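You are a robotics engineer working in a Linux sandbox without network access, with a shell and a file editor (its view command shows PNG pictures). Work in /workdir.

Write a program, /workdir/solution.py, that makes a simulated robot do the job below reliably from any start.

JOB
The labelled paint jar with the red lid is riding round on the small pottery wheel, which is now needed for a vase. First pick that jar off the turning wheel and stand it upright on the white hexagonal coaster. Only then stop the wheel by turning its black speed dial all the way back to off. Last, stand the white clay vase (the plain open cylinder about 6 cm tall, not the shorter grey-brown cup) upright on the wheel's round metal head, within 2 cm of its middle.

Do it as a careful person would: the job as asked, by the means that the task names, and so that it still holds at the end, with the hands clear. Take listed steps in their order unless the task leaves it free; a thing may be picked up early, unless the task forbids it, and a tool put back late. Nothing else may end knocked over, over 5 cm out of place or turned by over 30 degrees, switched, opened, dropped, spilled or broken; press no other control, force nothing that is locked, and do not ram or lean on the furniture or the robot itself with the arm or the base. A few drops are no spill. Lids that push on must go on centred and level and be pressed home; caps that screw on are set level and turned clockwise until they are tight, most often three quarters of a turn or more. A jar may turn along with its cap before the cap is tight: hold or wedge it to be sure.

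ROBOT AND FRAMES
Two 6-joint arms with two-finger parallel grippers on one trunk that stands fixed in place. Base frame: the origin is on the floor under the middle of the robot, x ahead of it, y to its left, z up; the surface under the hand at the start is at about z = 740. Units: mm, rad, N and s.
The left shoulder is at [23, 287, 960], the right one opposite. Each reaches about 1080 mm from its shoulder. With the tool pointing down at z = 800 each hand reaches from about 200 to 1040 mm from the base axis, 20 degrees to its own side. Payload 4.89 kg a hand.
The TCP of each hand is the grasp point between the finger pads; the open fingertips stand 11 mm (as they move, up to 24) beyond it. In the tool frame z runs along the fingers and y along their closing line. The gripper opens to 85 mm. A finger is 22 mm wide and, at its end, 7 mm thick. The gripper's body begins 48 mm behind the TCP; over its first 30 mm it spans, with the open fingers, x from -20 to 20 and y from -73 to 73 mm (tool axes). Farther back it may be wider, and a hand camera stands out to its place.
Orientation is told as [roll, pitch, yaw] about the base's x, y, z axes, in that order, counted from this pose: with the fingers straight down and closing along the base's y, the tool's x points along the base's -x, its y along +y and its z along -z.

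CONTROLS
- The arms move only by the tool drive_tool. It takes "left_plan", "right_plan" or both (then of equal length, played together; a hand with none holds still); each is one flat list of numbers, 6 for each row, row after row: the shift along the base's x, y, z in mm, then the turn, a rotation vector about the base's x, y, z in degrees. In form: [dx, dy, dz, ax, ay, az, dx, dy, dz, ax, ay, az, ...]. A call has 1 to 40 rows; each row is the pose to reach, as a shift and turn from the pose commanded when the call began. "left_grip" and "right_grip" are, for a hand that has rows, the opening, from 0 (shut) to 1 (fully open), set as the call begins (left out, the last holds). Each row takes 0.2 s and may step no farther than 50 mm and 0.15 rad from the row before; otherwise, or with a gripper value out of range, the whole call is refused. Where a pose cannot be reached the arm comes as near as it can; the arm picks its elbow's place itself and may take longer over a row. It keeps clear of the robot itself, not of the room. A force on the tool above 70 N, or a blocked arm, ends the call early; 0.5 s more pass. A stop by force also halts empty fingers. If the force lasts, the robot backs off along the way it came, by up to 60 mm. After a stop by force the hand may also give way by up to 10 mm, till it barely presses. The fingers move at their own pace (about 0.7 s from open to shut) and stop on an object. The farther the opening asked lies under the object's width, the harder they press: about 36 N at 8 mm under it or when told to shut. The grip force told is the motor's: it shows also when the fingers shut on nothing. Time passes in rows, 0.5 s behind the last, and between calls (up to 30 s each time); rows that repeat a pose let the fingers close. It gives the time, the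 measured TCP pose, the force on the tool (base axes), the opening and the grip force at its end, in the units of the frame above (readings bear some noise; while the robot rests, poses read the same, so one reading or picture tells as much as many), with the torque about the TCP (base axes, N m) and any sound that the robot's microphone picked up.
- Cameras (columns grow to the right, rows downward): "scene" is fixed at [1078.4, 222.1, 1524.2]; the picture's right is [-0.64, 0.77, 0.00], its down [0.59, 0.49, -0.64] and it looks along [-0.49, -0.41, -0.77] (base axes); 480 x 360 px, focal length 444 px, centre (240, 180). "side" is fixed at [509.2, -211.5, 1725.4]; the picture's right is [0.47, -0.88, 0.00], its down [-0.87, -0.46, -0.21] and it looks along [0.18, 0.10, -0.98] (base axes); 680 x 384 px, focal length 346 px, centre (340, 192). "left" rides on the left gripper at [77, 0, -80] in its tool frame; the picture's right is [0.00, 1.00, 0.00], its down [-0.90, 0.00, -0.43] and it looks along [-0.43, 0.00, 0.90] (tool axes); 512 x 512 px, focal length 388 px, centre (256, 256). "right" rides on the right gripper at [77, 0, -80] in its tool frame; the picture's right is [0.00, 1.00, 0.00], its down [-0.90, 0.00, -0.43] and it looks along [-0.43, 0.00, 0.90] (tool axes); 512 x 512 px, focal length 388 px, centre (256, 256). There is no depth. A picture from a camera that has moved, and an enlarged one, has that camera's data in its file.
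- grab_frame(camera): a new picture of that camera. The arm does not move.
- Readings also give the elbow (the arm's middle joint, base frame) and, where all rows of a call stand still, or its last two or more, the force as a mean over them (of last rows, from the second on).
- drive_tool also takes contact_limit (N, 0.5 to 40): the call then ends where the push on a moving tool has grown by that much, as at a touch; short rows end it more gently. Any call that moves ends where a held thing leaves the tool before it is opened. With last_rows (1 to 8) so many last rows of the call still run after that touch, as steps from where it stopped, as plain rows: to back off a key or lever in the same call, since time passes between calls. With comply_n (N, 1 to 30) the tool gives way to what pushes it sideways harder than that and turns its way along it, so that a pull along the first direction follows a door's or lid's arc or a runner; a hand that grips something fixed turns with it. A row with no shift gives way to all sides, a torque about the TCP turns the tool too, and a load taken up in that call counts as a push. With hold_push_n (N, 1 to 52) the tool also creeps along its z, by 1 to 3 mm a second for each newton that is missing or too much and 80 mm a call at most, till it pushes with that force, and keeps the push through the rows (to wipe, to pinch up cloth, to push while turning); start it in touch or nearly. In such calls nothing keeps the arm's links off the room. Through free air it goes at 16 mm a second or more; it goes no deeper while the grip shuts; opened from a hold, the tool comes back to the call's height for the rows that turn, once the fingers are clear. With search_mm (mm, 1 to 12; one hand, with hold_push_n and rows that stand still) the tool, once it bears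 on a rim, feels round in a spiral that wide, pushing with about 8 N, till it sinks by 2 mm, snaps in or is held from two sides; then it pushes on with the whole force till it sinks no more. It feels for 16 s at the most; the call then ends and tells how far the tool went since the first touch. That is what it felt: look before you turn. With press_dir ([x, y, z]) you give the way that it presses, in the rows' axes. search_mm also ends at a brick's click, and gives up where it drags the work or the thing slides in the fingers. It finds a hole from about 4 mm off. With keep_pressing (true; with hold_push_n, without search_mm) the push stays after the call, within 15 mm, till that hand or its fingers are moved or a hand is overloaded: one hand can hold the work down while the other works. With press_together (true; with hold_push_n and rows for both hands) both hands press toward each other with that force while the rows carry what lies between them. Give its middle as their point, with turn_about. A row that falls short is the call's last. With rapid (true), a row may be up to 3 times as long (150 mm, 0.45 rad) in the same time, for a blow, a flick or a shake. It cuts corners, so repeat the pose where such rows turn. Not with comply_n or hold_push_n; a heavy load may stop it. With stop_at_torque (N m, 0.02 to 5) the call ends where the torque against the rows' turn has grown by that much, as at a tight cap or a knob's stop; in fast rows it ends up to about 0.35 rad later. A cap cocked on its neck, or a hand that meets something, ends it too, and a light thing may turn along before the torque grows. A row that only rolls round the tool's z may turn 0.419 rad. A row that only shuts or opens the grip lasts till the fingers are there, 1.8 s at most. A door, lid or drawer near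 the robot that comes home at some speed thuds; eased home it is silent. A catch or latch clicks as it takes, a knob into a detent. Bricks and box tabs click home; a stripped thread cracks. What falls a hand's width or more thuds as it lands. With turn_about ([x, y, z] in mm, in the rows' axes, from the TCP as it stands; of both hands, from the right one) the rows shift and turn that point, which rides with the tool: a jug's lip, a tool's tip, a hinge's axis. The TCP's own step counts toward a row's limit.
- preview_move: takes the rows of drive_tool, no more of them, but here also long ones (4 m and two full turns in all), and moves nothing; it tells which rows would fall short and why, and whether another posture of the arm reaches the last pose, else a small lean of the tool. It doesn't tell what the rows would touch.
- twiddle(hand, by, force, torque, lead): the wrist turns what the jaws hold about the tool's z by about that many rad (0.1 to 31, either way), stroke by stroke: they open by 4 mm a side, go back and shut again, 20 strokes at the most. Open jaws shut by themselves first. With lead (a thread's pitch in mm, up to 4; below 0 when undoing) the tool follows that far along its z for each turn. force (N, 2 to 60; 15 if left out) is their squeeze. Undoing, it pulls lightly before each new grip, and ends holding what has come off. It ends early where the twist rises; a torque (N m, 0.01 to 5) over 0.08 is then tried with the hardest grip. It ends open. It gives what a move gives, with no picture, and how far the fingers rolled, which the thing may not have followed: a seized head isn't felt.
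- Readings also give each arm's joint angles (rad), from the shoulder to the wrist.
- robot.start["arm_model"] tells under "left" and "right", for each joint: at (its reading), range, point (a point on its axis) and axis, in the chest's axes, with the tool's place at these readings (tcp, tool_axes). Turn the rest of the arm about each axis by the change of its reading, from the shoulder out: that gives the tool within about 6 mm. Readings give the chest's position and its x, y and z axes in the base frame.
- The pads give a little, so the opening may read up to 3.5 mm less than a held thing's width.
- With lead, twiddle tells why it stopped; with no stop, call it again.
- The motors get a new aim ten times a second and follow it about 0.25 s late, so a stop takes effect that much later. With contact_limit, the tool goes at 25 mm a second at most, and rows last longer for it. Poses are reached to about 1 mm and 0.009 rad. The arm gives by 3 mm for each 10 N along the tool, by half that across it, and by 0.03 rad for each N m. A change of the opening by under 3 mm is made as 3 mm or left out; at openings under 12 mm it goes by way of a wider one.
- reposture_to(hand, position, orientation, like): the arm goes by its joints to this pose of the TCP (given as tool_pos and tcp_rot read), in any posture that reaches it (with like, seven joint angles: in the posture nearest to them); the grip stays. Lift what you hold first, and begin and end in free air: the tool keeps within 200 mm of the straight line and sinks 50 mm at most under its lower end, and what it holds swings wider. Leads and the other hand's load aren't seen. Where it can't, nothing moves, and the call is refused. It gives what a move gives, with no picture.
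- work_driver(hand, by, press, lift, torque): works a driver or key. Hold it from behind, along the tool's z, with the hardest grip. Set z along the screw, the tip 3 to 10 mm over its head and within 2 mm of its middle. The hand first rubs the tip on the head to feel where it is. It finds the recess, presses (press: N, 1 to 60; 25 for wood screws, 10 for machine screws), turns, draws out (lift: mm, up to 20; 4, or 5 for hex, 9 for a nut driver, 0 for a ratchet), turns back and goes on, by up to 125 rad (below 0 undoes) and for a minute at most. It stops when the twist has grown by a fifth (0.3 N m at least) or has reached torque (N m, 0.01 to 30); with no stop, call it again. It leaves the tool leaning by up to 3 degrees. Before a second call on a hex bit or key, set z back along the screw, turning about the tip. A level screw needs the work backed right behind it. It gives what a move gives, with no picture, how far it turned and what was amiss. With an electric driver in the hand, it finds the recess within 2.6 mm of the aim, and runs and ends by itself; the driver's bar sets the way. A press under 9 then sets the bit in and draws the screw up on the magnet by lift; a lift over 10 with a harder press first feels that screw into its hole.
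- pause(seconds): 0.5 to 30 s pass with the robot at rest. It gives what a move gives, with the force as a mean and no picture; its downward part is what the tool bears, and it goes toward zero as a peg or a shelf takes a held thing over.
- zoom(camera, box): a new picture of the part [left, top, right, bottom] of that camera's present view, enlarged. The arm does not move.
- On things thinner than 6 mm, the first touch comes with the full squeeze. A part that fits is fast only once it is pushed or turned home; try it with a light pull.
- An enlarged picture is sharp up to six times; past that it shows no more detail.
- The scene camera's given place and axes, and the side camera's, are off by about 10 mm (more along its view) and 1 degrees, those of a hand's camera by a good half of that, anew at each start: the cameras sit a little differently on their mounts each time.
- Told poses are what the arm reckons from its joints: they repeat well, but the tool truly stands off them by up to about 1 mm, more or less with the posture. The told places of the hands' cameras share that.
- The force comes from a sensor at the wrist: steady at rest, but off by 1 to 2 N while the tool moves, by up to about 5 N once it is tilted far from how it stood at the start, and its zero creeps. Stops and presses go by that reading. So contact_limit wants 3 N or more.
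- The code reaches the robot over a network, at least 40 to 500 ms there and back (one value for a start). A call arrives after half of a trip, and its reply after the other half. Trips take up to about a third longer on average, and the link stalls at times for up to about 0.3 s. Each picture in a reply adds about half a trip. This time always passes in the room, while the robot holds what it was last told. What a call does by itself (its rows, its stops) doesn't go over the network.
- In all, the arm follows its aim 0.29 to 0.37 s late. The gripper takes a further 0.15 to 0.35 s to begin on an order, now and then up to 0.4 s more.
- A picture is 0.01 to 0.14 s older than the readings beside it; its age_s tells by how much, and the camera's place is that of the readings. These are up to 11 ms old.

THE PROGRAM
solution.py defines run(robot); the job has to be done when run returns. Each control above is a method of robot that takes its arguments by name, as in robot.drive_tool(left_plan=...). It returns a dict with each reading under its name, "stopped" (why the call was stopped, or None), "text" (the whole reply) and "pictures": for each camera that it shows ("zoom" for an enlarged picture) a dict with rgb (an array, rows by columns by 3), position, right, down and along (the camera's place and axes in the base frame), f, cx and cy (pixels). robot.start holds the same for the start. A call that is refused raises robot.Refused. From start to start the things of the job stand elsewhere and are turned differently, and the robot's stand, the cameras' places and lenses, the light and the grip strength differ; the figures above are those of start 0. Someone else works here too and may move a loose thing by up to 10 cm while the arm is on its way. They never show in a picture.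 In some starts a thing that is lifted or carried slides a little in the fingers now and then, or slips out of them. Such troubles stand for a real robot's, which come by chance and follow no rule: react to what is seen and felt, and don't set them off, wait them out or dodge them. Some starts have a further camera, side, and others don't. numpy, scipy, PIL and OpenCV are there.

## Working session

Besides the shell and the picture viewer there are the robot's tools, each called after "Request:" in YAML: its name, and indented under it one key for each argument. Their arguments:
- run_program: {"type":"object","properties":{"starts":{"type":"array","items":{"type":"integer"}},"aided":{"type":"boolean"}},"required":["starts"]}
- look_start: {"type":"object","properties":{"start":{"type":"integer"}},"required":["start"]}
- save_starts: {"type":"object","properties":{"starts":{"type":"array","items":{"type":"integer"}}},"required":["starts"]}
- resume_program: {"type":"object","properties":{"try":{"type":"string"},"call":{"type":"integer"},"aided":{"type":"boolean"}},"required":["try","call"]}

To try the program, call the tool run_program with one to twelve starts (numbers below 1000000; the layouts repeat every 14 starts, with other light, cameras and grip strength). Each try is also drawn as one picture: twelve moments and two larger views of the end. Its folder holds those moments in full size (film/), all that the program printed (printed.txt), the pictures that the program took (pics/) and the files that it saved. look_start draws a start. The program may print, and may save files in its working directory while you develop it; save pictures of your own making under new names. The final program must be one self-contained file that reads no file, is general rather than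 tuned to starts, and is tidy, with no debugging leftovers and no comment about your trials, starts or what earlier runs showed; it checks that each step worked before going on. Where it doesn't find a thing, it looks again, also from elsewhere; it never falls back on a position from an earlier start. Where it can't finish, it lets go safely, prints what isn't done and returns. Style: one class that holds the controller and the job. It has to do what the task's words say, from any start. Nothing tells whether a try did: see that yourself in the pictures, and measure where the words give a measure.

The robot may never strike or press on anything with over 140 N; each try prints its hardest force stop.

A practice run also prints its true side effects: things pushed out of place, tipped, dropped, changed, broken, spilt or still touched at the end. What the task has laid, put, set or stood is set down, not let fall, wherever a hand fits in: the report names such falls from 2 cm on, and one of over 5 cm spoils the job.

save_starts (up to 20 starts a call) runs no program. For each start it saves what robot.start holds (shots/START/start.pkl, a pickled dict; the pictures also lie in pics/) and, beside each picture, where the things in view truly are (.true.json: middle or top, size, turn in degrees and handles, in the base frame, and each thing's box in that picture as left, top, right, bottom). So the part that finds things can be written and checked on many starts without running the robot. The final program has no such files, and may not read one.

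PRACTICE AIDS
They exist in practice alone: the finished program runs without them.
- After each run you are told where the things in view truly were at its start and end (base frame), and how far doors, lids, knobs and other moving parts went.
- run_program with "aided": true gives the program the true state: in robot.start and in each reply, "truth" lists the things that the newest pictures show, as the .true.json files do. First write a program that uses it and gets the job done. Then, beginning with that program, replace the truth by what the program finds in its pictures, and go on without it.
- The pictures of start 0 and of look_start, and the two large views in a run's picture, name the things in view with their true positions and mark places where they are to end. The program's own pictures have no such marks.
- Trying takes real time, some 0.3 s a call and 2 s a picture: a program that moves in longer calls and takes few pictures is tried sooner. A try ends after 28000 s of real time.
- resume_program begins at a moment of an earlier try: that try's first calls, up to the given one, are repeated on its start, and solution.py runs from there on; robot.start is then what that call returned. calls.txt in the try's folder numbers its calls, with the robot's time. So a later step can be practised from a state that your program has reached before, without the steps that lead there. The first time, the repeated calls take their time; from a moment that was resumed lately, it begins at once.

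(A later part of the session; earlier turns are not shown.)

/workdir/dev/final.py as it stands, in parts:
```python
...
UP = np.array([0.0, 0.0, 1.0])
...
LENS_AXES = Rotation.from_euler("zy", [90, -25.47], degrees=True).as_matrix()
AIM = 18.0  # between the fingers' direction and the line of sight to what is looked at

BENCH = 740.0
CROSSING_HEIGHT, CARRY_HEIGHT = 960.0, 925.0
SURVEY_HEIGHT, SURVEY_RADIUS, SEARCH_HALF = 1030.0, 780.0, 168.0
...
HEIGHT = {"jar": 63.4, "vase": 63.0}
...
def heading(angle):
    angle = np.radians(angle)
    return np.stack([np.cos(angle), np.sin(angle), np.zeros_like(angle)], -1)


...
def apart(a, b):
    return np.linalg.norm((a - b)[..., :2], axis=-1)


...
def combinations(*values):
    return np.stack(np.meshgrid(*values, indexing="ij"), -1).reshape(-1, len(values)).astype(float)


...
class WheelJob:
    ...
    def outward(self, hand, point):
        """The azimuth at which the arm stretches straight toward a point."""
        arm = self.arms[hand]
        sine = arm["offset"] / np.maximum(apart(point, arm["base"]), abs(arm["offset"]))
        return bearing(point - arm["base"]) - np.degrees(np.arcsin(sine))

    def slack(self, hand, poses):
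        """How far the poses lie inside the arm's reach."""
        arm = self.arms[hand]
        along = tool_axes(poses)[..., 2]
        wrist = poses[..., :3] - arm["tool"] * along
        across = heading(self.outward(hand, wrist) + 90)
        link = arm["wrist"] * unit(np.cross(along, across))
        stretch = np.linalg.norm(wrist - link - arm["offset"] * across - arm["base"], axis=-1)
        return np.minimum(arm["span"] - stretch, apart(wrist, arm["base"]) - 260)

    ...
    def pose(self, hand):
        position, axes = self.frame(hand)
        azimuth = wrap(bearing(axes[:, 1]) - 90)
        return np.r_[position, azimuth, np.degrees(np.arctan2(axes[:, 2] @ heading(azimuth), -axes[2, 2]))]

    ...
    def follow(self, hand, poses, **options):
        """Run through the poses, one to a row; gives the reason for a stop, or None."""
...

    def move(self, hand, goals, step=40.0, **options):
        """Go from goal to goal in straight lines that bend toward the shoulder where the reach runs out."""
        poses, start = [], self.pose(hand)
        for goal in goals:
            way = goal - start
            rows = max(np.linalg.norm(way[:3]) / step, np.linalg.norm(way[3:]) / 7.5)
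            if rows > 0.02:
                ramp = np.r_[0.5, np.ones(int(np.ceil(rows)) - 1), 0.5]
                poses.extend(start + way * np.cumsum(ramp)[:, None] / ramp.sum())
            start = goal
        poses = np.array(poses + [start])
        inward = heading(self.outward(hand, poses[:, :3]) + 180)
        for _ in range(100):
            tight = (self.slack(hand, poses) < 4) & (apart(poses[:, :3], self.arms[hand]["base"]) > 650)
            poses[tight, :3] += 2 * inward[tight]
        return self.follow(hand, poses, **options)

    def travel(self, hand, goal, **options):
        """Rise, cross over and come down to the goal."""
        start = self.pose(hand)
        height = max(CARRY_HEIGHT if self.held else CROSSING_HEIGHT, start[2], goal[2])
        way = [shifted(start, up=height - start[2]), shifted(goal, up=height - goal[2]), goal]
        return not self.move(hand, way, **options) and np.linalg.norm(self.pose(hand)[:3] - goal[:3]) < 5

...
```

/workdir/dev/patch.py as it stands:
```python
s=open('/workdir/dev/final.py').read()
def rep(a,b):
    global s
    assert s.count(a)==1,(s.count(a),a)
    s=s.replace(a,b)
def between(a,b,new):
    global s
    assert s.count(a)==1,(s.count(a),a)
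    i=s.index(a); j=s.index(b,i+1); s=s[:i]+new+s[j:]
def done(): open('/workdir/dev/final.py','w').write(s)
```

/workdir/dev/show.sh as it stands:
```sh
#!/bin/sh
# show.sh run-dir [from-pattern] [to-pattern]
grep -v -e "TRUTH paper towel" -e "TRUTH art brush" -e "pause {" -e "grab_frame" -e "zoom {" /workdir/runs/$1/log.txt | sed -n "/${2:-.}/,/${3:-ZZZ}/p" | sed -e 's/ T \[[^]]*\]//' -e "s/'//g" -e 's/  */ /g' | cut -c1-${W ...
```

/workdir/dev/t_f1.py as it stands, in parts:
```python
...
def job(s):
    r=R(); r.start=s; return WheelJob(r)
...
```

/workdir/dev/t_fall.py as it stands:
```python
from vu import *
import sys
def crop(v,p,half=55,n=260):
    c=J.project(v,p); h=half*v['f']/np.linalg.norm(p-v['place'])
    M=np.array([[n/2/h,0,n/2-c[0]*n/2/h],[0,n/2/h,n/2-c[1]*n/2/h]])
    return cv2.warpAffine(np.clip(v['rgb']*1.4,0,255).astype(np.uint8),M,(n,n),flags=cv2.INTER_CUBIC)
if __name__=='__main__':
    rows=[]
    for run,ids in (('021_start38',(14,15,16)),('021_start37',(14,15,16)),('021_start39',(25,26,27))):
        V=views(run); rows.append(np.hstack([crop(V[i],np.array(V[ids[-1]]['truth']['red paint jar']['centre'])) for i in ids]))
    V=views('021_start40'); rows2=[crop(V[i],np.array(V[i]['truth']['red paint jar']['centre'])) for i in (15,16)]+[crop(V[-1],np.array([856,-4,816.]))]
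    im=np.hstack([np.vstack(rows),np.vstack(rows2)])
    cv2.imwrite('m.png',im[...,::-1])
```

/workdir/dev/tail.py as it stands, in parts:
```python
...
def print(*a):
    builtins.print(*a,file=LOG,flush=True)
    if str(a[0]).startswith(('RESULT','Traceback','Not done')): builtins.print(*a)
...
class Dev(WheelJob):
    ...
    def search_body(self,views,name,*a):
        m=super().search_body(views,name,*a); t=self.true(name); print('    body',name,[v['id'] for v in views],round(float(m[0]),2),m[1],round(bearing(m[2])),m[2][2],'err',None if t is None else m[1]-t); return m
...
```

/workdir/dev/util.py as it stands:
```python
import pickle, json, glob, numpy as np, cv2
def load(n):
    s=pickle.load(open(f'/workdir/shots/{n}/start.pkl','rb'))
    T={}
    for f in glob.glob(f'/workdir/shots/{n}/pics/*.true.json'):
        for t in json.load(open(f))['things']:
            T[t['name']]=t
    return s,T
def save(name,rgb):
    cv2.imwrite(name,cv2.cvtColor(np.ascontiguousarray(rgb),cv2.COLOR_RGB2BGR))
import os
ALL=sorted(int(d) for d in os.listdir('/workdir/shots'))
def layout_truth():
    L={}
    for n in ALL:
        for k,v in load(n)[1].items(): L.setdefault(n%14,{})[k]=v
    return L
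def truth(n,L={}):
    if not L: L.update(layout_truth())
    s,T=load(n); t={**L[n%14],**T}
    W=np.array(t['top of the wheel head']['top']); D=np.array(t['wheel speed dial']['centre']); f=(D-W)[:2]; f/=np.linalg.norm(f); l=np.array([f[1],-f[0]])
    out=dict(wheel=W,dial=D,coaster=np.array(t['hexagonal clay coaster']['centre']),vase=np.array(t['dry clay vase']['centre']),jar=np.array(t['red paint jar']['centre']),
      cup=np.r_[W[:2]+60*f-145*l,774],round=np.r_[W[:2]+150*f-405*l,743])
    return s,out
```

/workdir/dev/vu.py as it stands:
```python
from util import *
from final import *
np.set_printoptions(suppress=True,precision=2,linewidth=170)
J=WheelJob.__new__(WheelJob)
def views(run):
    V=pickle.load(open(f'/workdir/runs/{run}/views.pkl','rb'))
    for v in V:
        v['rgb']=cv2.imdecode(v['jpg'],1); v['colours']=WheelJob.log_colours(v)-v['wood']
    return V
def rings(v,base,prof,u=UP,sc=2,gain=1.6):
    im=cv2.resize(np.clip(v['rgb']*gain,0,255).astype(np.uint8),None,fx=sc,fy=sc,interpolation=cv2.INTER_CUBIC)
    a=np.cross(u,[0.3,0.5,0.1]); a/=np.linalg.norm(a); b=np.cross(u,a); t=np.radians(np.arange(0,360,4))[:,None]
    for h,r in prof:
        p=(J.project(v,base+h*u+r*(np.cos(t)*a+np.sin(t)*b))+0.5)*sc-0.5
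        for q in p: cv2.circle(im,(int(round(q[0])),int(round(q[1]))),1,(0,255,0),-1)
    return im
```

```bash
cd /workdir/dev; python t_in.py; cat exp27.py; W=260 sh show.sh 024_start44 | head -40; cat t_f1.py | head -40
```

```text
{'base': array([ 59.9, 420.1, 960.1]), 'span': np.float64(817.0357123711839), 'offset': np.float64(-133.9638), 'wrist': np.float64(100.00023999999998), 'tool': np.float64(242.06812052874704)}
[array([-2.97,  2.97]), array([-1.66,  1.95]), array([0., 0.]), array([0.03, 2.86]), array([-1.15,  4.76]), array([-2.97,  2.97]), array([-3.05,  3.05])]
[378.4, 591.1, 924.3, 59.4, 40] [151. 242.  87. 124.]
[324.4, 312.4, 925, 55.8, 40] [215. 295. 139. 164.]
[324.4, 312.4, 783, 55.8, 40] [164. 295.  -3. 164.]
[370, 382, 925, 63.5, 40] [212. 299. 127. 170.]
[420, 480, 1090, 0, 0] [442. 365. 372. 240.]
[423. 387. 353. 321. 291. 264. 241. 223. 210. 203. 205. 215.]
(np.float64(151.0), np.float64(250.0), np.float64(78.0), np.float64(129.0), '012_start19', '58', 'l', array([331.2, 611.5, 925.2,  82.4,  45. ]))
(np.float64(151.0), np.float64(242.0), np.float64(87.0), np.float64(123.0), '023_start44', '110', 'l', array([378.4, 591. , 924.8,  59.4,  40.2]))
(np.float64(168.0), np.float64(299.0), np.float64(13.0), np.float64(167.0), '018_start30', '38', 'l', array([316.9, 301.9, 795.3,  55.6,  39.9]))
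(np.float64(170.0), np.float64(299.0), np.float64(-3.0), np.float64(170.0), '023_start47', '50', 'l', array([369.9, 380.5, 794.6,  63.2,  39.8]))
(np.float64(170.0), np.float64(298.0), np.float64(-13.0), np.float64(169.0), '020_start33', '36', 'l', array([372.9, 386. , 785.8,  63.1,  39.7]))
(np.float64(170.0), np.float64(296.0), np.float64(-12.0), np.float64(169.0), '012_start19', '57', 'l', array([319.1, 617.3, 810.4, 101.8,  45. ]))
(np.float64(170.0), np.float64(295.0), np.float64(47.0), np.float64(164.0), '018_start30', '35', 'l', array([324.7, 312.5, 833.2,  55.7,  39.9]))
(np.float64(171.0), np.float64(299.0), np.float64(-16.0), np.float64(170.0), '023_start47', '51', 'l', array([369.8, 380.4, 781.8,  63.2,  39.9]))
(np.float64(171.0), np.float64(300.0), np.float64(-1.0), np.float64(171.0), '020_start33', '35', 'l', array([372.7, 385.3, 798.7,  63.6,  40.2]))
(np.float64(172.0), np.float64(298.0), np.float64(33.0), np.float64(169.0), '023_start47', '47', 'l', array([369.8, 382.1, 831.4,  63.2,  39.8]))
(np.float64(173.0), np.float64(299.0), np.float64(33.0), np.float64(170.0), '020_start33', '32', 'l', array([370. , 382.2, 831.1,  63.6,  40.2]))
(np.float64(174.0), np.float64(296.0), np.float64(-41.0), np.float64(169.0), '012_start19', '55', 'l', array([319. , 616.9, 781.3, 101.8,  45. ]))
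(np.float64(175.0), np.float64(304.0), np.float64(-4.0), np.float64(175.0), '019_start34', '35', 'l', array([375.8, 391.6, 793.9,  65.5,  40. ]))
(np.float64(175.0), np.float64(299.0), np.float64(36.0), np.float64(171.0), '012_start16', '52', 'l', array([448.8, 610.4, 851.1,  -4.9,  45.1]))

def run(robot):
    j=WheelJob.__new__(WheelJob); j.robot=robot; j.state=robot.start
    builtins.print(robot.start['text'][:900])
    builtins.print(robot.start['left_joint angles'],robot.start['right_tool_pos'])
    p=j.pose('left'); goal=np.array([324.4,310.9,925,55.5,40.]); pos,axes=j.frame('left')
    part=p+(goal-p)*np.linspace(0,1,11)[1:,None]
    turns = Rotation.from_matrix(tool_axes(part) @ axes.T).as_rotvec(degrees=True)
    rows=np.hstack([part[:, :3] - pos, turns]).ravel().tolist()
    builtins.print(robot.preview_move(left_plan=rows)['text'][:1200])
    o=robot.drive_tool(left_plan=rows); builtins.print(o['text'][:900], o['stopped'])
from util import *
from final import *
import time
np.set_printoptions(suppress=True,precision=2,linewidth=170)
class R: pass
def job(s):
    r=R(); r.start=s; return WheelJob(r)
if __name__=='__main__':
    print(LENS_AXES.T)
    import kin
    s,t=truth(0); j=job(s); a=kin.Arm(s,'right')
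    for q in [[900,-100,880,20,40],[700,200,800,70,10],[500,-300,1000,-40,-15]]:
        q=np.array(q,float); print(j.slack('right',q),a.ik(q[:3],kin.tool(q[3],q[4]))[1],np.abs(tool_axes(q)-kin.tool(q[3],q[4])).max())
    C=pickle.load(open('cal.pkl','rb')); M={}
    for n in ALL:
        s,t=truth(n); j=job(s)
        for h in HANDS:
            t0=time.time(); j.calibrate(h,s['pictures'][h]); pl,ax,q=j.mounts[h]; M[n,h]=j.mounts[h]
            d=np.linalg.norm(pl-C[n,h][0])
            if q<0.85 or d>0.3: print(n,h,pl-LENS_PLACE,Rotation.from_matrix(LENS_AXES.T@ax).as_rotvec(degrees=True),round(q,2),round(d,2),round(time.time()-t0,2))
    pickle.dump(M,open('mounts.pkl','wb'))
```

```bash
cd /workdir; W=230 sh dev/show.sh 023_start44 'INJECT' | head -90
```

```text
INJECT jar 95 of 459
 #32 t=101.6 l rows=7 {} -> [620.7 522.5 925.8 31.3 40. ] F [-0.8 1.1 0.5] open 53.2 41.2 
 TRUTH red paint jar [634. 531. 921.] tilt 0 now None
 #33 t=103.3 l rows=4 {left_grip: 0.74} -> [572.7 488.4 924.5 35.5 39.6] F [-1. 2. 0.8] open 63.6 0.1 heard: thud
 TRUTH red paint jar [365. 565. 767.] tilt 90 now None
 #34 t=105.5 l rows=3 {left_grip: 0.0} -> [572.1 488.3 924.7 35.6 39.6] F [-1.2 1.8 0.2] open 0.0 32.7 
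 TRUTH red paint jar [342. 577. 767.] tilt 93 now None
let_go
 #35 t=107.9 l rows=3 {left_grip: 1.0} -> [572.1 488.3 924.6 35.6 39.5] F [-1.4 1.7 0.6] open 85.2 0.0 
 #36 t=110.6 l rows=9 {} -> [539.6 465.1 994.5 35.6 39.6] F [-0.6 1. 0.8] open 85.2 0.0 
 #37 t=113.6 l rows=11 {left_grip: 1.0} -> [587.6 493.9 960.1 22.8 -5.8] F [-0.4 0.1 0.6] open 85.2 0.0 
 search jar z 803 [(0.07, [528.9, 633.6]), (0.05, [487.0, 473.5])] err [186.9 56.6]
find_fallen jar [572.1 488.3 803.4]
 body jar [14] 0.36 [640.1 448.3 771.7] -90 0.0 err [ 298.1 -128.7 4.7]
 #40 t=119.7 l rows=6 {left_grip: 1.0} -> [ 573.5 489.5 1030. 22.3 -6.1] F [0.8 0. 0.2] open 85.2 0.1 
 search jar z 803 [(0.28, [399.8, 582.6]), (0.12, [699.7, 627.3])] err [57.9 5.5]
find_fallen jar [572.1 488.3 803.4]
 body jar [15] 0.43 [372.1 624.3 771.7] -120 0.0 err [30.1 47.3 4.7]
park left
 #43 t=127.0 l rows=9 {left_grip: 1.0} -> [ 419.3 479. 1089.6 0.4 0.3] F [ 0.3 -0.7 -0.1] open 85.2 0.1 
 search jar z 803 [(0.42, [370.4, 553.9]), (0.39, [355.1, 515.2]), (0.26, [385.8, 476.1])] err [ 28.4 -23.1]
 search jar z 803 [(0.54, [636.6, -211.3]), (0.5, [367.6, 586.8]), (0.36, [787.6, -188.5])] err [ 294.6 -788.3]
 #48 t=137.0 l rows=23 {left_grip: 1.0} -> [ 618.7 -197.1 1030.4 -38.8 -0.2] F [ 0. -0.3 -0.2] open 85.2 0.1 
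 search jar z 803 [(0.39, [612.2, -248.8]), (0.38, [692.3, -229.4])] err [ 270.2 -825.8]
find_fallen jar [ 636.6 -211.3 803.4]
 body jar [18] 0.65 [ 580.6 -231.3 771.7] -30 0.0 err [ 238.6 -808.3 4.7]
 #51 t=144.0 l rows=8 {left_grip: 1.0} -> [ 470.7 -166.8 999.8 -30.2 22. ] F [-0.3 1.1 0.8] open 85.2 0.0 
 #54 t=149.7 l rows=17 {left_grip: 1.0} -> [ 678.3 -149.4 999.6 -139.9 21.9] F [-0.7 -0.9 0.1] open 85.2 0.1 
 body jar [19, 20] 0.52 [ 604.6 -250.5 762.1] 0 0.0 err [ 262.6 -827.5 -4.9]
 #57 t=158.6 l rows=30 {left_grip: 1.0} -> [ 368.1 588. 1030.6 51. -6. ] F [-0.4 -0.3 -0.1] open 85.2 0.0 
 search jar z 803 [(0.64, [345.9, 581.6]), (0.4, [328.4, 548.7])] err [3.9 4.6]
find_fallen jar [367.6 586.8 803.4]
 body jar [21] 0.87 [343.6 574.8 771.7] 60 0.0 err [ 1.6 -2.2 4.7]
 #60 t=165.8 l rows=11 {left_grip: 1.0} -> [344.2 446.6 999.7 89.9 22. ] F [-1.1 0. 0.9] open 85.2 0.0 
 #63 t=169.2 l rows=20 {left_grip: 1.0} -> [317.7 503.1 999.9 55.3 22.2] F [-0.5 0.4 0.8] open 85.2 0.1 
 body jar [22, 23] 0.88 [343.6 574.8 762.1] 60 0.0 err [ 1.6 -2.2 -4.9]
 body jar [22, 23] 0.91 [341.8 569.4 767.5] 66 0.0 err [-0.2 -7.6 0.5]
 body jar [22, 23] 0.91 [341.8 571. 765.9] 66 0.0 err [-0.2 -6. -1.1]
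 body jar [22, 23] 0.91 [341.8 571.8 764.7] 67 0.0 err [-0.2 -5.2 -2.3]
 = find_fallen (array([341.8, 571.8, 764.7]), array([0.4, 0.9, 0. ]))
stand_up jar [341.8 571.8 764.7] [0.4 0.9 0. ]
free_spot jar
 #66 t=177.3 l rows=13 {left_grip: 1.0} -> [ 317.7 503.1 1005.3 55.3 22.2] F [-0.5 0.3 0.6] open 85.2 0.0 
 #69 t=179.8 l rows=12 {left_grip: 1.0} -> [ 317.5 503.2 1011.7 55.3 22.2] F [-0.2 1.1 0. ] open 85.2 0.0 
 #72 t=182.3 l rows=12 {left_grip: 1.0} -> [ 317.7 503.3 1017.6 55.4 22. ] F [-0.8 0.8 0.5] open 85.2 0.1 
 #75 t=187.2 l rows=13 {left_grip: 1.0} -> [ 421.3 820.2 1029.7 62.4 -5.8] F [-0.1 0.1 0.2] open 85.2 0.0 
 = free_spot [421.2 819.4 803.4]
 #78 t=192.8 l rows=16 {} -> [343.3 575.3 841.4 66.6 -64.9] F [-0.9 0.2 0.5] open 85.2 0.0 
 #79 t=195.0 l rows=7 {contact_limit: 8, left_grip: 0.85} -> [342.9 573.7 816.9 67.1 -65.1] F [-1.1 0.8 -0.2] open 72.4 0.2 
 #80 t=198.2 l rows=12 {contact_limit: 8} -> [342.5 574.5 772.4 67.1 -65.1] F [-1. -0.1 -0.1] open 72.4 0.1 
 #81 t=200.2 l rows=3 {left_grip: 0.0} -> [342.5 574.6 772.5 67.1 -65.1] F [-1.2 0. 0. ] open 53.6 41.7 
 #82 t=202.1 l rows=5 {} -> [342.8 574.5 802.3 67.1 -65.1] F [-0.3 0.3 -1.5] open 53.6 41.2 
 TRUTH red paint jar [343. 577. 797.] tilt 93 now None
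set_down jar [421.2 819.4 774.4 62.3 25. ]
 #83 t=207.8 l rows=24 {} -> [421.2 819.2 823.9 62.6 25. ] F [-0.5 0.4 0.3] open 53.6 41.0 
 TRUTH red paint jar [424. 825. 826.] tilt 3 now None
 #84 t=210.8 l rows=11 {contact_limit: 6} -> [421.1 819.5 786.4 62.6 25. ] F [-0.3 0.6 0.6] open 53.6 40.9 
 TRUTH red paint jar [424. 825. 789.] tilt 3 now None
 #85 t=214.5 l rows=38 {contact_limit: 4} -> [420.8 819.3 768.6 62. 25.2] F [-0.6 1.3 1.5] open 53.6 40.7 stopped in row 15 (left hand): the force on the tool changed by as much as was asked 
 TRUTH red paint jar [423. 825. 771.] tilt 3 now None
let_go
 #86 t=216.5 l rows=3 {left_grip: 1.0} -> [420.8 819.3 768.6 62. 25.2] F [-0.5 1.6 0.7] open 84.8 0.0 
 TRUTH red paint jar [423. 824. 770.] tilt 0 now None
 #87 t=219.1 l rows=9 {} -> [402. 784.5 838.7 62. 25.3] F [-0.5 0.7 0.5] open 84.8 0.1 
 #88 t=222.3 l rows=12 {left_grip: 1.0} -> [427.9 833.2 959.7 62.6 -6. ] F [-0.8 -0.4 -0.1] open 84.8 0.1 
 search jar z 803 [(1.0, [423.4, 823.0]), (0.2, [465.9, 817.4])] err [ 0.4 -1. ]
pick jar left [423.4 823. 774.4 62.3 40. ]
 #91 t=227.7 l rows=13 {left_grip: 1.0} -> [404.9 787.6 844. 62. 39.7] F [-1. 0.7 1.5] open 84.8 0.1 
 search jar z 803 [(0.99, [422.4, 822.0]), (0.34, [427.0, 822.2])] err [-0.6 -2. ]
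 #94 t=232.5 l rows=12 {contact_limit: 8, left_grip: 1.0} -> [422.6 822.7 814.7 62. 40.3] F [-1. 1.2 0.5] open 84.8 0.1 
 #95 t=235.5 l rows=11 {contact_limit: 8} -> [423.2 822.5 773.8 62.5 40. ] F [-1.5 1.5 1.4] open 84.8 0.1 
 #96 t=237.8 l rows=3 {left_grip: 0.0} -> [423.2 822.5 773.9 62.6 40.1] F [-1.3 1.2 1.6] open 53.6 41.7 
 #97 t=239.6 l rows=5 {} -> [423.4 822.9 804.3 62.6 39.6] F [-1.1 1. -0.8] open 53.6 40.8 
 TRUTH red paint jar [424. 824. 800.] tilt 0 now None
 = pick True
set_down jar [324.4 310.9 781.4 55.5 40. ]
 #98 t=242.8 l rows=25 {} -> [378.3 591. 924.4 59.4 39.9] F [-1.7 1. -0.1] open 53.6 41.5 
 TRUTH red paint jar [379. 592. 921.] tilt 0 now None
aim_jar [324.4 310.9 781.4 55.5 40. ]
 seat [ 2.5 28.8] err [ 1.4 -0.8]
 search coaster z 0 [(0.0, None)] err None
 = aim_jar [323. 308.8 781.6 55.5 40. ]
 #101 t=245.3 l rows=14 {} -> [378.4 591.1 924.9 59.4 39.9] F [-1.1 1.1 0.2] open 53.6 41.0 
 #102 t=246.6 l rows=35 {contact_limit: 6} -> [378.4 591.1 924.9 59.4 39.9] F [-1.6 0.8 0.2] open 53.6 41.0 
 #103 t=247.6 l rows=34 {contact_limit: 6} -> [378.4 591.1 924.9 59.4 39.9] F [-1.4 0.8 -0.5] open 53.6 40.9 
 #104 t=249.0 l rows=37 {contact_limit: 4} -> [378.4 591.1 924.9 59.4 39.9] F [-1.5 1. -0.2] open 53.6 40.8 
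 #105 t=250.2 l rows=36 {contact_limit: 4} -> [378.4 591.1 924.9 59.4 39.9] F [-1.5 0.8 -0.5] open 53.6 41.1 
 #106 t=251.4 l rows=36 {contact_limit: 4} -> [378.4 591.1 924.9 59.4 39.9] F [-1.6 1.1 -0.1] open 53.6 41.3 
 #107 t=252.6 l rows=36 {contact_limit: 4} -> [378.4 591.1 924.9 59.4 39.9] F [-1.2 1. -0.2] open 53.6 41.1 
 #108 t=253.8 l rows=36 {contact_limit: 4} -> [378.4 591.1 924.9 59.4 39.9] F [-1.2 1. -0.2] open 53.6 41.1 
```

```bash
cd /workdir/dev; cat > t_hov.py <<'EOF'
# offline: hover checks, top score against body score
from vu import *
from t_f1 import job
import glob,sys
j=job(truth(0)[0])
rows=[]
for d in sorted(glob.glob('/workdir/runs/01[6-9]*')+glob.glob('/workdir/runs/02[0-3]*')):
    run=d.split('/')[-1]
    try: V=views(run)
    except Exception as e: continue
    for k,v in enumerate(V):
        for name,c,half,m,t in v['searches']:
            if name in('jar','vase') and half<12 and v['pose'] is not None and t is not None and v['held'] is None:
                p=v['pose']; exp=c-7.5*UP
                offs=combinations(np.arange(-9,10,1.5),np.arange(-6,22,1.5))@np.array([heading(p[3]+90),UP])
                s,mid,_=j.search_body([v],name,exp+offs-HEIGHT[name]/2*UP,[UP],2.4)
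                top=t+(33.4 if name=='jar' else 31.5)*UP
                tt=v['truth'][{'jar':'red paint jar','vase':'dry clay vase'}[name]]
                ax=np.array([heading(p[3]+90),heading(p[3]),UP])
                print(run,k,name,'tilt',round(p[4]),'off',round(apart(top,exp)),'top',round(float(m[0][0]),2),(ax@(m[0][1]-top)).round(1) if m[0][1] is not None else None,'body',round(float(s),2),(ax@(mid+HEIGHT[name]/2*UP-top)).round(1),tt.get('tilt'))
EOF
python t_hov.py
```

```text
018_start28 21 vase tilt 17 off 1 top 1.0 [ 0.7  0.9 -1. ] body 0.0 [-8.6 -0.7 -5.5] 0
018_start29 21 vase tilt 52 off 1 top 0.99 [ 1.   0.9 -1. ] body 0.52 [ 2.2 -0.6 11. ] 0
018_start30 21 vase tilt 0 off 0 top 1.0 [ 0.4 -0.2 -1. ] body 0.59 [ 1.5 -0.3  6.5] 0
018_start41 23 jar tilt 40 off 2 top 0.98 [ 0.3 -0.5 -1. ] body 0.93 [ 0.3 -0.   0.5] 4
018_start41 32 vase tilt 8 off 2 top 1.0 [ 0.5 -2.5  0.5] body 0.72 [ 0.4 -2.   6.5] 0
018_start41 34 vase tilt 43 off 3 top 1.0 [-0.  -1.3 -1. ] body 0.07 [-3.7 -1.6 12.5] 0
019_start31 21 vase tilt 35 off 0 top 0.99 [ 0.2  2.  -1. ] body 0.25 [-1.8  0.3  0.5] 0
019_start32 21 vase tilt 22 off 0 top 1.0 [ 0.8 -0.2 -1. ] body 0.06 [ 7.7 -0.3 21.5] 0
019_start34 21 vase tilt 0 off 1 top 1.0 [ 0.7 -0.1 -1. ] body 0.76 [ 1.7 -0.6  5. ] 0
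019_start35 21 vase tilt 45 off 1 top 0.99 [ 0.7  0.8 -1. ] body 0.38 [-0.5 -0.6  3.5] 0
019_start36 21 vase tilt 45 off 1 top 0.99 [ 1.2 -2.1  0.5] body 0.58 [2.  0.1 0.5] 0
019_start41 22 vase tilt 8 off 2 top 1.0 [ 0.5 -2.3  0.5] body 0.73 [ 0.2 -2.2  9.5] 0
019_start41 24 vase tilt 42 off 2 top 1.0 [-0.3 -1.5 -1. ] body 0.07 [-2.8 -1.5 14. ] 0
020_start33 21 vase tilt 0 off 1 top 0.99 [-0.1  1.6 -2.5] body 0.38 [0.6 0.7 0.5] 0
021_start39 19 jar tilt 40 off 1 top 0.99 [ 0.4 -1.  -0. ] body 0.95 [ 0.  -0.6  1.5] 0
021_start39 22 jar tilt 40 off 1 top 0.98 [-0.5 -1.2 -0. ] body 0.94 [ 1.3 -0.6 -0. ] 1
021_start40 17 jar tilt 40 off 2 top 0.99 [-0.3  1.6 -1.2] body 0.96 [0.4 1.9 0.3] 0
021_start40 20 jar tilt 40 off 2 top 0.82 [-1.4  1.1 -1.5] body 0.89 [ 0.2 -1.4  1.5] 0
022_start37 18 jar tilt 40 off 1 top 0.99 [-0.4  1.5 -1.5] body 0.96 [ 1.  -0.3 -0. ] 1
022_start37 22 jar tilt 40 off 6 top 0.79 [-0.4  6.8 -3. ] body 0.95 [-0.6  5.2 -0. ] 4
022_start37 24 jar tilt 40 off 6 top 0.8 [-0.2  6.5 -3. ] body 0.96 [ 0.2  4.9 -1.5] 4
022_start37 26 jar tilt 40 off 5 top 0.8 [-0.8  6.2 -3. ] body 0.95 [-1.   4.6 -1.5] 4
022_start37 28 jar tilt 40 off 5 top 0.77 [ 0.2  5.5 -3. ] body 0.95 [ 0.4  4.7 -1.5] 4
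022_start37 30 jar tilt 40 off 5 top 0.79 [ 0.7  5.8 -3. ] body 0.95 [-0.4  4.3 -1.5] 5
022_start37 32 jar tilt 40 off 5 top 0.79 [ 0.6  4.9 -3. ] body 0.94 [-0.4  4.1 -1.5] 5
022_start37 34 jar tilt 40 off 5 top 0.79 [ 0.1  5.4 -3. ] body 0.95 [ 1.   4.5 -1.5] 5
022_start37 36 jar tilt 40 off 5 top 0.81 [ 0.6  4.6 -3. ] body 0.95 [ 0.7  4.6 -1.5] 5
022_start37 38 jar tilt 40 off 5 top 0.79 [ 0.7  3.9 -3. ] body 0.95 [-0.2  4.3 -1.5] 5
022_start38 15 jar tilt 40 off 2 top 0.99 [-1.4  0.5  0. ] body 0.94 [-3.  -0.9  1.5] 0
022_start38 18 jar tilt 40 off 1 top 0.98 [-1.4 -0.8 -0. ] body 0.92 [ 1.6 -0.1  1.5] 0
022_start38 30 jar tilt 40 off 2 top 0.99 [ 0.3 -2.5 -0. ] body 0.96 [ 0.4 -1.5  1.5] 0
022_start38 38 vase tilt 23 off 1 top 1.0 [-0.2  1.5 -1. ] body 0.46 [ 0.7 -0.5  9.5] 0
022_start38 43 vase tilt 25 off 191 top 0.2 [-176.6   89.7    2.5] body 0.0 [-180.1   85.6    2.5] 89
022_start38 55 vase tilt 35 off 1 top 0.97 [-1.3 -1.8  0.5] body 0.06 [10.  -0.3 17. ] 0
022_start40 19 jar tilt 40 off 1 top 0.98 [ 0.8 -3.4  1.5] body 0.93 [ 0.6 -0.1  3. ] 0
022_start40 22 jar tilt 40 off 1 top 0.84 [-1.1  1.6 -1.5] body 0.91 [-1.7 -0.6 -0. ] 0
022_start40 30 jar tilt 40 off 2 top 0.99 [-0.7 -3.4 -0. ] body 0.95 [-1.4 -1.1 -0. ] 0
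022_start40 38 vase tilt 45 off 1 top 0.99 [ 2.2 -1.5  0.5] body 0.49 [ 3.7 -0.3  6.5] 0
022_start40 54 vase tilt 22 off 1 top 1.0 [ 0.2  0.6 -1. ] body 0.23 [-0.4  0.7  3.5] 0
023_start42 19 jar tilt 40 off 1 top 0.98 [0.3 3.1 0. ] body 0.92 [-1.2  0.9  1.5] 0
023_start42 22 jar tilt 40 off 0 top 0.98 [ 0.5  0.8 -0. ] body 0.95 [-0.4 -0.1 -1.5] 1
023_start42 38 jar tilt 40 off 0 top 0.98 [0.2 2.9 0. ] body 0.94 [ 1.6  0.4 -0. ] 0
023_start42 46 vase tilt 17 off 0 top 1.0 [0.7 0.2 0.5] body 0.06 [ 1.9 -0.3  6.5] 0
023_start43 27 jar tilt 40 off 2 top 0.99 [-0.6  0.4 -1.5] body 0.91 [-2.4 -1.6 -0. ] 0
023_start43 30 jar tilt 40 off 1 top 0.93 [-1.1  0.8 -1.5] body 0.95 [-0.6 -1.1 -1.5] 1
023_start43 34 jar tilt 40 off 3 top 0.58 [  1.1  -1.7 -15. ] body 0.82 [ 0.5  2.2 -1.5] 0
023_start43 36 jar tilt 40 off 3 top 0.55 [  7.3  -4.1 -15. ] body 0.84 [ 2.3  2.3 -1.5] 0
023_start43 38 jar tilt 40 off 3 top 0.49 [  1.7   0.7 -15. ] body 0.84 [ 0.6  2.5 -1.5] 0
023_start43 40 jar tilt 40 off 3 top 0.59 [  0.7  -1.6 -15. ] body 0.83 [ 1.1  2.6 -1.5] 0
023_start43 42 jar tilt 40 off 3 top 0.52 [  1.9  -2.  -15. ] body 0.83 [ 2.2  2.4 -1.5] 0
023_start43 44 jar tilt 40 off 4 top 0.5 [  5.3   1.5 -15. ] body 0.84 [ 1.9  2.6 -3. ] 0
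023_start43 46 jar tilt 40 off 3 top 0.4 [ -8.4   1.6 -15. ] body 0.83 [0.9 2.8 1.5] 0
023_start43 48 jar tilt 40 off 3 top 0.51 [  6.6  -3.2 -15. ] body 0.86 [ 0.9  2.5 -1.5] 0
023_start43 50 jar tilt 40 off 3 top 0.46 [ -8.8  -0.5 -15. ] body 0.86 [ 2.2  2.6 -3. ] 0
023_start44 29 jar tilt 40 off 1 top 0.99 [-0.4 -2.  -0. ] body 0.92 [-2.3 -0.7  1.5] 0
023_start44 32 jar tilt 40 off 2 top 0.24 [-1.7 -0.8 -1.5] body 0.87 [-0.7 -1.6 -0. ] 0
023_start44 34 jar tilt 40 off 1 top 0.25 [-1.6 -0.8 -1.5] body 0.86 [-0.2 -1.1 -0. ] 0
023_start44 36 jar tilt 40 off 1 top 0.24 [-2.1  0.5 -1.5] body 0.87 [-1.7 -1.1 -1.5] 0
023_start44 38 jar tilt 40 off 1 top 0.25 [-1.8 -0.2 -1.5] body 0.87 [-1.4 -0.9 -1.5] 0
023_start44 40 jar tilt 40 off 1 top 0.24 [-1.8 -0.  -1.5] body 0.87 [-1.6 -1.4 -1.5] 0
023_start44 42 jar tilt 40 off 1 top 0.24 [-1.8 -0.5 -1.5] body 0.87 [-1.6 -1.3 -1.5] 0
023_start44 44 jar tilt 40 off 1 top 0.25 [-1.6 -0.8 -1.5] body 0.88 [-1.4 -1.3 -1.5] 0
023_start45 26 jar tilt 40 off 1 top 0.99 [-0.7 -2.1 -0. ] body 0.92 [ 0.8 -1.1 -0. ] 0
023_start45 29 jar tilt 40 off 1 top 0.98 [-0.4 -3.1  0. ] body 0.92 [ 1.7 -0.7  1.5] 0
023_start45 37 jar tilt 40 off 1 top 0.99 [ 0.1 -2.2 -0. ] body 0.95 [-0.5 -0.7  1.5] 0
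023_start45 45 vase tilt 35 off 0 top 0.99 [ 1.  0. -1.] body 0.2 [ 0.5 -0.1  2. ] 0
023_start45 52 vase tilt 35 off 2 top 1.0 [ 2.2 -0.5 -1. ] body 0.83 [ 2.5 -1.2  3.5] 0
023_start46 15 jar tilt 40 off 0 top 0.99 [ 0.8 -0.7 -0. ] body 0.93 [ 1.1 -0.1  1.5] 0
023_start46 18 jar tilt 40 off 1 top 0.63 [-0.2 -1.8 -0. ] body 0.87 [-1.1 -0.5 -1.5] 1
023_start46 26 jar tilt 40 off 1 top 0.99 [-0.2 -0.7 -0. ] body 0.97 [-0.6 -0.7  1.5] 0
023_start46 34 vase tilt 23 off 72 top 0.08 [68.  36.1 15.5] body 0.05 [68.8 34.4 21.5] 0
023_start46 36 vase tilt 23 off 1 top 1.0 [ 0.6 -0.7  0.5] body 0.24 [-0.6  0.6 15.5] 0
023_start46 42 vase tilt 23 off 0 top 1.0 [ 0.4 -0.1 -1. ] body 0.43 [ 1.4 -0.1  3.5] 0
023_start47 15 jar tilt 40 off 1 top 0.99 [ 0.  -0.2 -0. ] body 0.95 [0.5 0.7 1.5] 0
023_start47 18 jar tilt 40 off 1 top 0.99 [ 0.1 -1.2 -0. ] body 0.95 [ 2.1  0.2 -0. ] 0
023_start47 24 jar tilt 40 off 1 top 0.99 [-0.2 -2.1  0.9] body 0.94 [ 1.3 -0.8  0.9] 0
023_start47 32 vase tilt 0 off 1 top 0.99 [ 0.   1.1 -2.5] body 0.23 [0.7 0.2 5. ] 0
```

```bash
cd /workdir; W=200 sh dev/show.sh 023_start42 'INJECT vase' | grep -e body -e search -e TRUTH | head -24; W=200 sh dev/show.sh 023_start47 'INJECT vase' | grep -e body -e search -e TRUTH | head -24
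```

```text
 TRUTH dry clay vase [746. -92. 915.] tilt 0 now None
 TRUTH dry clay vase [789. -31. 771.] tilt 179 now None
 search vase z 849 [(0.49, [917.5, -103.9]), (0.39, [913.5, -36.4])] err [128.5 -72.9]
 body vase [47] 0.47 [974.5 41.1 771.5] 135 0.0 err [185.5 72.1 0.5]
 body vase [48, 49] 0.41 [969.7 60.3 766.7] 120 0.0 err [180.7 91.3 -4.3]
 search vase z 849 [(0.66, [969.8, -34.5]), (0.59, [925.8, -89.1])] err [180.8 -3.5]
 body vase [50] 0.68 [ 958.5 -126.9 873.5] 135 0.0 err [169.5 -95.9 102.5]
 body vase [51, 52] 0.47 [ 948.9 -150.9 873.5] 0 0.0 err [ 159.9 -119.9 102.5]
 search vase z 803 [(0.84, [745.8, -592.5]), (0.71, [92.0, -406.8]), (0.7, [1042.7, -403.8])] err [ -43.2 -561.5]
 search vase z 803 [(0.67, [1396.0, 84.9]), (0.66, [500.6, -584.1]), (0.65, [465.9, -547.1])] err [607. 115.9]
 search vase z 803 [(0.71, [638.4, -743.2]), (0.69, [589.1, -674.6])] err [-150.6 -712.2]
 body vase [55] 0.89 [ 661.8 -704.5 771.5] 45 0.0 err [-127.2 -673.5 0.5]
 body vase [56, 57] 0.76 [ 666.6 -718.9 761.9] -90 0.0 err [-122.4 -687.9 -9.1]
 body vase [56, 57] 0.77 [ 664.8 -718.9 761.9] -101 0.19245008972987526 err [-124.2 -687.9 -9.1]
 body vase [56, 57] 0.74 [ 663.2 -722.9 760.3] 85 -0.2219749509897323 err [-125.8 -691.9 -10.7]
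 body vase [56, 57] 0.75 [ 664. -724.5 759.9] 88 -0.18334680076628385 err [-125. -693.5 -11.1]
 search vase z 803 [(0.62, [664.5, -687.8]), (0.59, [648.2, -756.9])] err [-124.5 -656.8]
 body vase [59] 0.8 [ 664. -712.5 771.5] -105 0.0 err [-125. -681.5 0.5]
 body vase [60, 61] 0.75 [ 654.4 -722.1 761.9] -120 0.0 err [-134.6 -691.1 -9.1]
 body vase [60, 61] 0.75 [ 661.6 -714.9 760.1] -103 0.2135494593305363 err [-127.4 -683.9 -10.9]
 body vase [60, 61] 0.76 [ 664.8 -718.9 759.3] 73 -0.28450394704351234 err [-124.2 -687.9 -11.7]
 body vase [60, 61] 0.74 [ 664.8 -718.9 759.3] 73 -0.28450394704351234 err [-124.2 -687.9 -11.7]
 TRUTH ink pad [ 662. -740. 747.] tilt 0 now None
 TRUTH ink pad lid [ 714. -791. 745.] tilt None now 180.0
 TRUTH dry clay vase [422. 609. 917.] tilt 0 now None
 TRUTH dry clay vase [454. 716. 772.] tilt 176 now None
 TRUTH dry clay vase [453. 717. 771.] tilt 179 now None
 search vase z 803 [(0.55, [553.1, 761.3]), (0.43, [563.2, 720.4])] err [100.1 44.3]
 body vase [33] 0.59 [558.9 800.6 771.5] 60 0.0 err [105.9 83.6 0.5]
 body vase [34, 35] 0.36 [549.3 800.6 785.9] -135 0.0 err [96.3 83.6 14.9]
 search vase z 849 [(0.46, [651.8, 575.6]), (0.43, [549.9, 751.4])] err [ 198.8 -141.4]
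 body vase [36] 0.5 [578.9 728.6 771.5] -15 0.0 err [125.9 11.6 0.5]
 body vase [37, 38] 0.41 [598.1 728.6 761.9] 165 0.0 err [145.1 11.6 -9.1]
 search vase z 803 [(0.61, [697.5, 645.1]), (0.59, [718.0, 563.9]), (0.55, [752.1, 662.6])] err [244.5 -71.9]
 search vase z 803 [(0.89, [4.6, 390.2]), (0.74, [61.2, 429.1]), (0.7, [985.7, 431.3])] err [-448.4 -326.8]
 search vase z 803 [(0.36, [173.2, 418.2]), (0.34, [146.3, 296.5])] err [-279.8 -298.8]
 body vase [41] 0.7 [140.6 374.2 771.5] 0 1.0 err [-312.4 -342.8 0.5]
 body vase [42, 43] 0.38 [135.8 359.8 790.7] -180 -1.0 err [-317.2 -357.2 19.7]
 search vase z 803 [(0.37, [59.4, 329.1]), (0.36, [90.7, 285.8])] err [-393.6 -387.9]
 body vase [44] 0.51 [-10.8 249.1 771.5] 120 0.0 err [-463.8 -467.9 0.5]
 body vase [45, 46] 0.54 [ -6. 253.9 776.3] 120 0.0 err [-459. -463.1 5.3]
 search vase z 803 [(0.71, [974.3, 399.5]), (0.67, [871.5, 376.9])] err [ 521.3 -317.5]
 body vase [47] 0.92 [1041.7 443.3 771.5] -120 0.0 err [ 588.7 -273.7 0.5]
 body vase [48, 49] 0.68 [1017.7 428.9 771.5] -105 0.0 err [ 564.7 -288.1 0.5]
 body vase [48, 49] 0.8 [1012.3 428.9 778.7] 90 -0.20138687646840592 err [ 559.3 -288.1 7.7]
 body vase [48, 49] 0.8 [1011.5 429.7 781.1] 82 -0.3469314730771023 err [ 558.5 -287.3 10.1]
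 body vase [48, 49] 0.84 [1011.5 430.1 782.3] 81 -0.40790634709093565 err [ 558.5 -286.9 11.3]
 search vase z 803 [(0.58, [1139.2, 590.4]), (0.48, [1067.8, 547.4])] err [ 686.2 -126.6]
```

```bash
cd /workdir/dev; cat > t_v3.py <<'EOF'
from t_fall import *
items=[('018_start28',21),('018_start41',34),('019_start32',21),('023_start45',45),('022_start38',55),('023_start47',32),
('023_start42',47),('023_start42',48),('023_start42',49),('023_start42',50),('023_start42',51),('023_start42',52),
('023_start47',33),('023_start47',34),('023_start47',35),('023_start47',36),('023_start47',37),('023_start47',38)]
C={}
ims=[]
for run,k in items:
    V=C.setdefault(run,views(run)); v=V[k]; t=V[min(k+1,len(V)-1)]['truth']['dry clay vase'] if k>32 and run[:3]=='023' and run!='023_start45' else v['truth']['dry clay vase']
    im=crop(v,np.array(t['centre']),half=70,n=250); cv2.putText(im,f'{run[-7:]} {k}',(3,14),0,0.5,(0,255,0)); ims.append(im)
im=np.vstack([np.hstack(ims[i:i+6]) for i in range(0,18,6)]); cv2.imwrite('m.png',im[...,::-1])
EOF
python t_v3.py
```

```text
(no output)
```

View /workdir/dev/m.png

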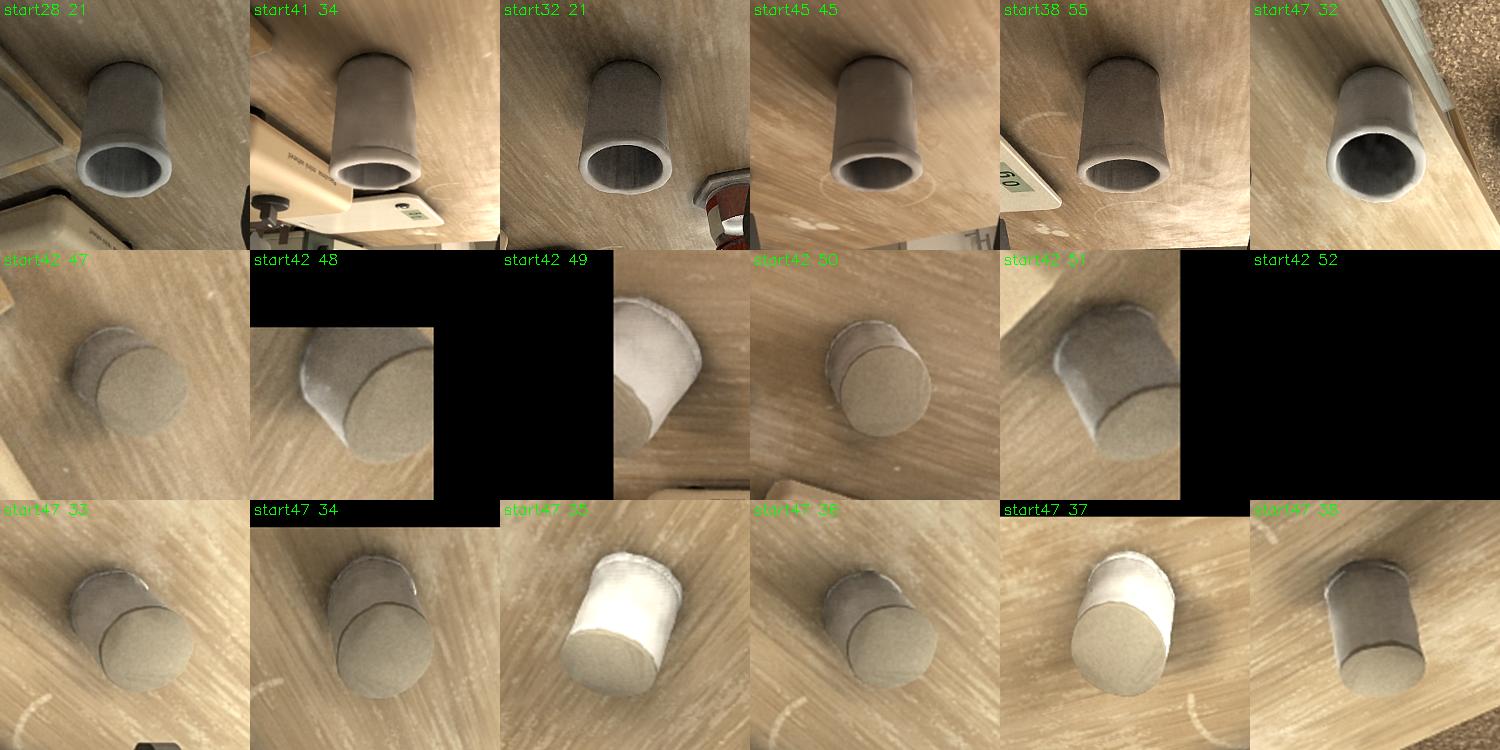

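```bash
cd /workdir/dev; cat > p9.py <<'EOF'
from patch import *
rep('''        return np.minimum(arm["span"] - stretch, apart(wrist, arm["base"]) - 260)''','''        return np.minimum(arm["span"] - stretch, apart(wrist, arm["base"]) - INNER_REACH)''')
rep('''BENCH = 740.0
''','''INNER_REACH = 275.0  # how near the wrist may come to the shoulder's upright axis

BENCH = 740.0
''')
rep('''looked at

INNER''','''looked at
INNER''')
between('''    def move(self, hand, goals''','''    def travel(''','''    def bent(self, hand, poses):
        """The poses, moved toward the shoulder or away from it where the reach runs out, in steps that a row allows."""
        near = apart(poses[:, :3], self.arms[hand]["base"]) < 650
        nudges = np.where(near, 2, -2)[:, None] * heading(self.outward(hand, poses[:, :3]))
        for _ in range(100):
            poses[:, :3] += nudges * (self.slack(hand, poses) < 4)[:, None]
        steps = zip(np.vstack([self.pose(hand), poses]), poses)
        return np.vstack([np.linspace(a, b, int(np.linalg.norm((b - a)[:3]) / 48) + 2)[1:] for a, b in steps])

    def move(self, hand, goals, step=40.0, **options):
        """Go from goal to goal in straight lines, as far as the reach allows, with about this step to a row."""
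        poses, start = [], self.pose(hand)
        for goal in goals:
            way = goal - start
            rows = max(np.linalg.norm(way[:3]) / step, np.linalg.norm(way[3:]) / 7.5)
            if rows > 0.02:
                ramp = np.r_[0.5, np.ones(int(np.ceil(rows)) - 1), 0.5]
                poses.extend(start + way * np.cumsum(ramp)[:, None] / ramp.sum())
            start = goal
        return self.follow(hand, self.bent(hand, np.array(poses + [start])), **options)

''')
done()
EOF
python p9.py; cat t_plan.py
```

```text
from t_f1 import *
import sys
for n in range(14):
    s,t=truth(n); j=job(s)
    j.places=dict(wheel=t['wheel'].astype(float),dial=at_height(t['dial'],792),coaster=at_height(t['coaster'],747),vase=at_height(t['vase'],803))
    W,C=j.places['wheel'],j.places['coaster']; H=HEIGHT['jar']*UP
    j.places['jar']=W+H
    c,h,a,b=j.plan('jar',W+H,C+H)
    out=shifted(a,back=61); g=j.gaps(out[None],79,'jar').min(); 
    c2,h2,a2,b2=j.plan('jar',C+H+[12,0,0],C+H)
    j.places['jar']=C+H
    c3,h3,a3,b3=j.plan('vase',j.places['vase'],W+63*UP)
    print(n,'jar %.0f'%c,h,a.round(),b.round(),'slack %.0f %.0f gap %.0f'%(j.slack(h,a),j.slack(h,b),g),'| redo %.0f %s %.0f'%(c2,h2,a2[4]),'| vase %.0f'%c3,h3,a3[3:].round(),b3[3:].round())
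```

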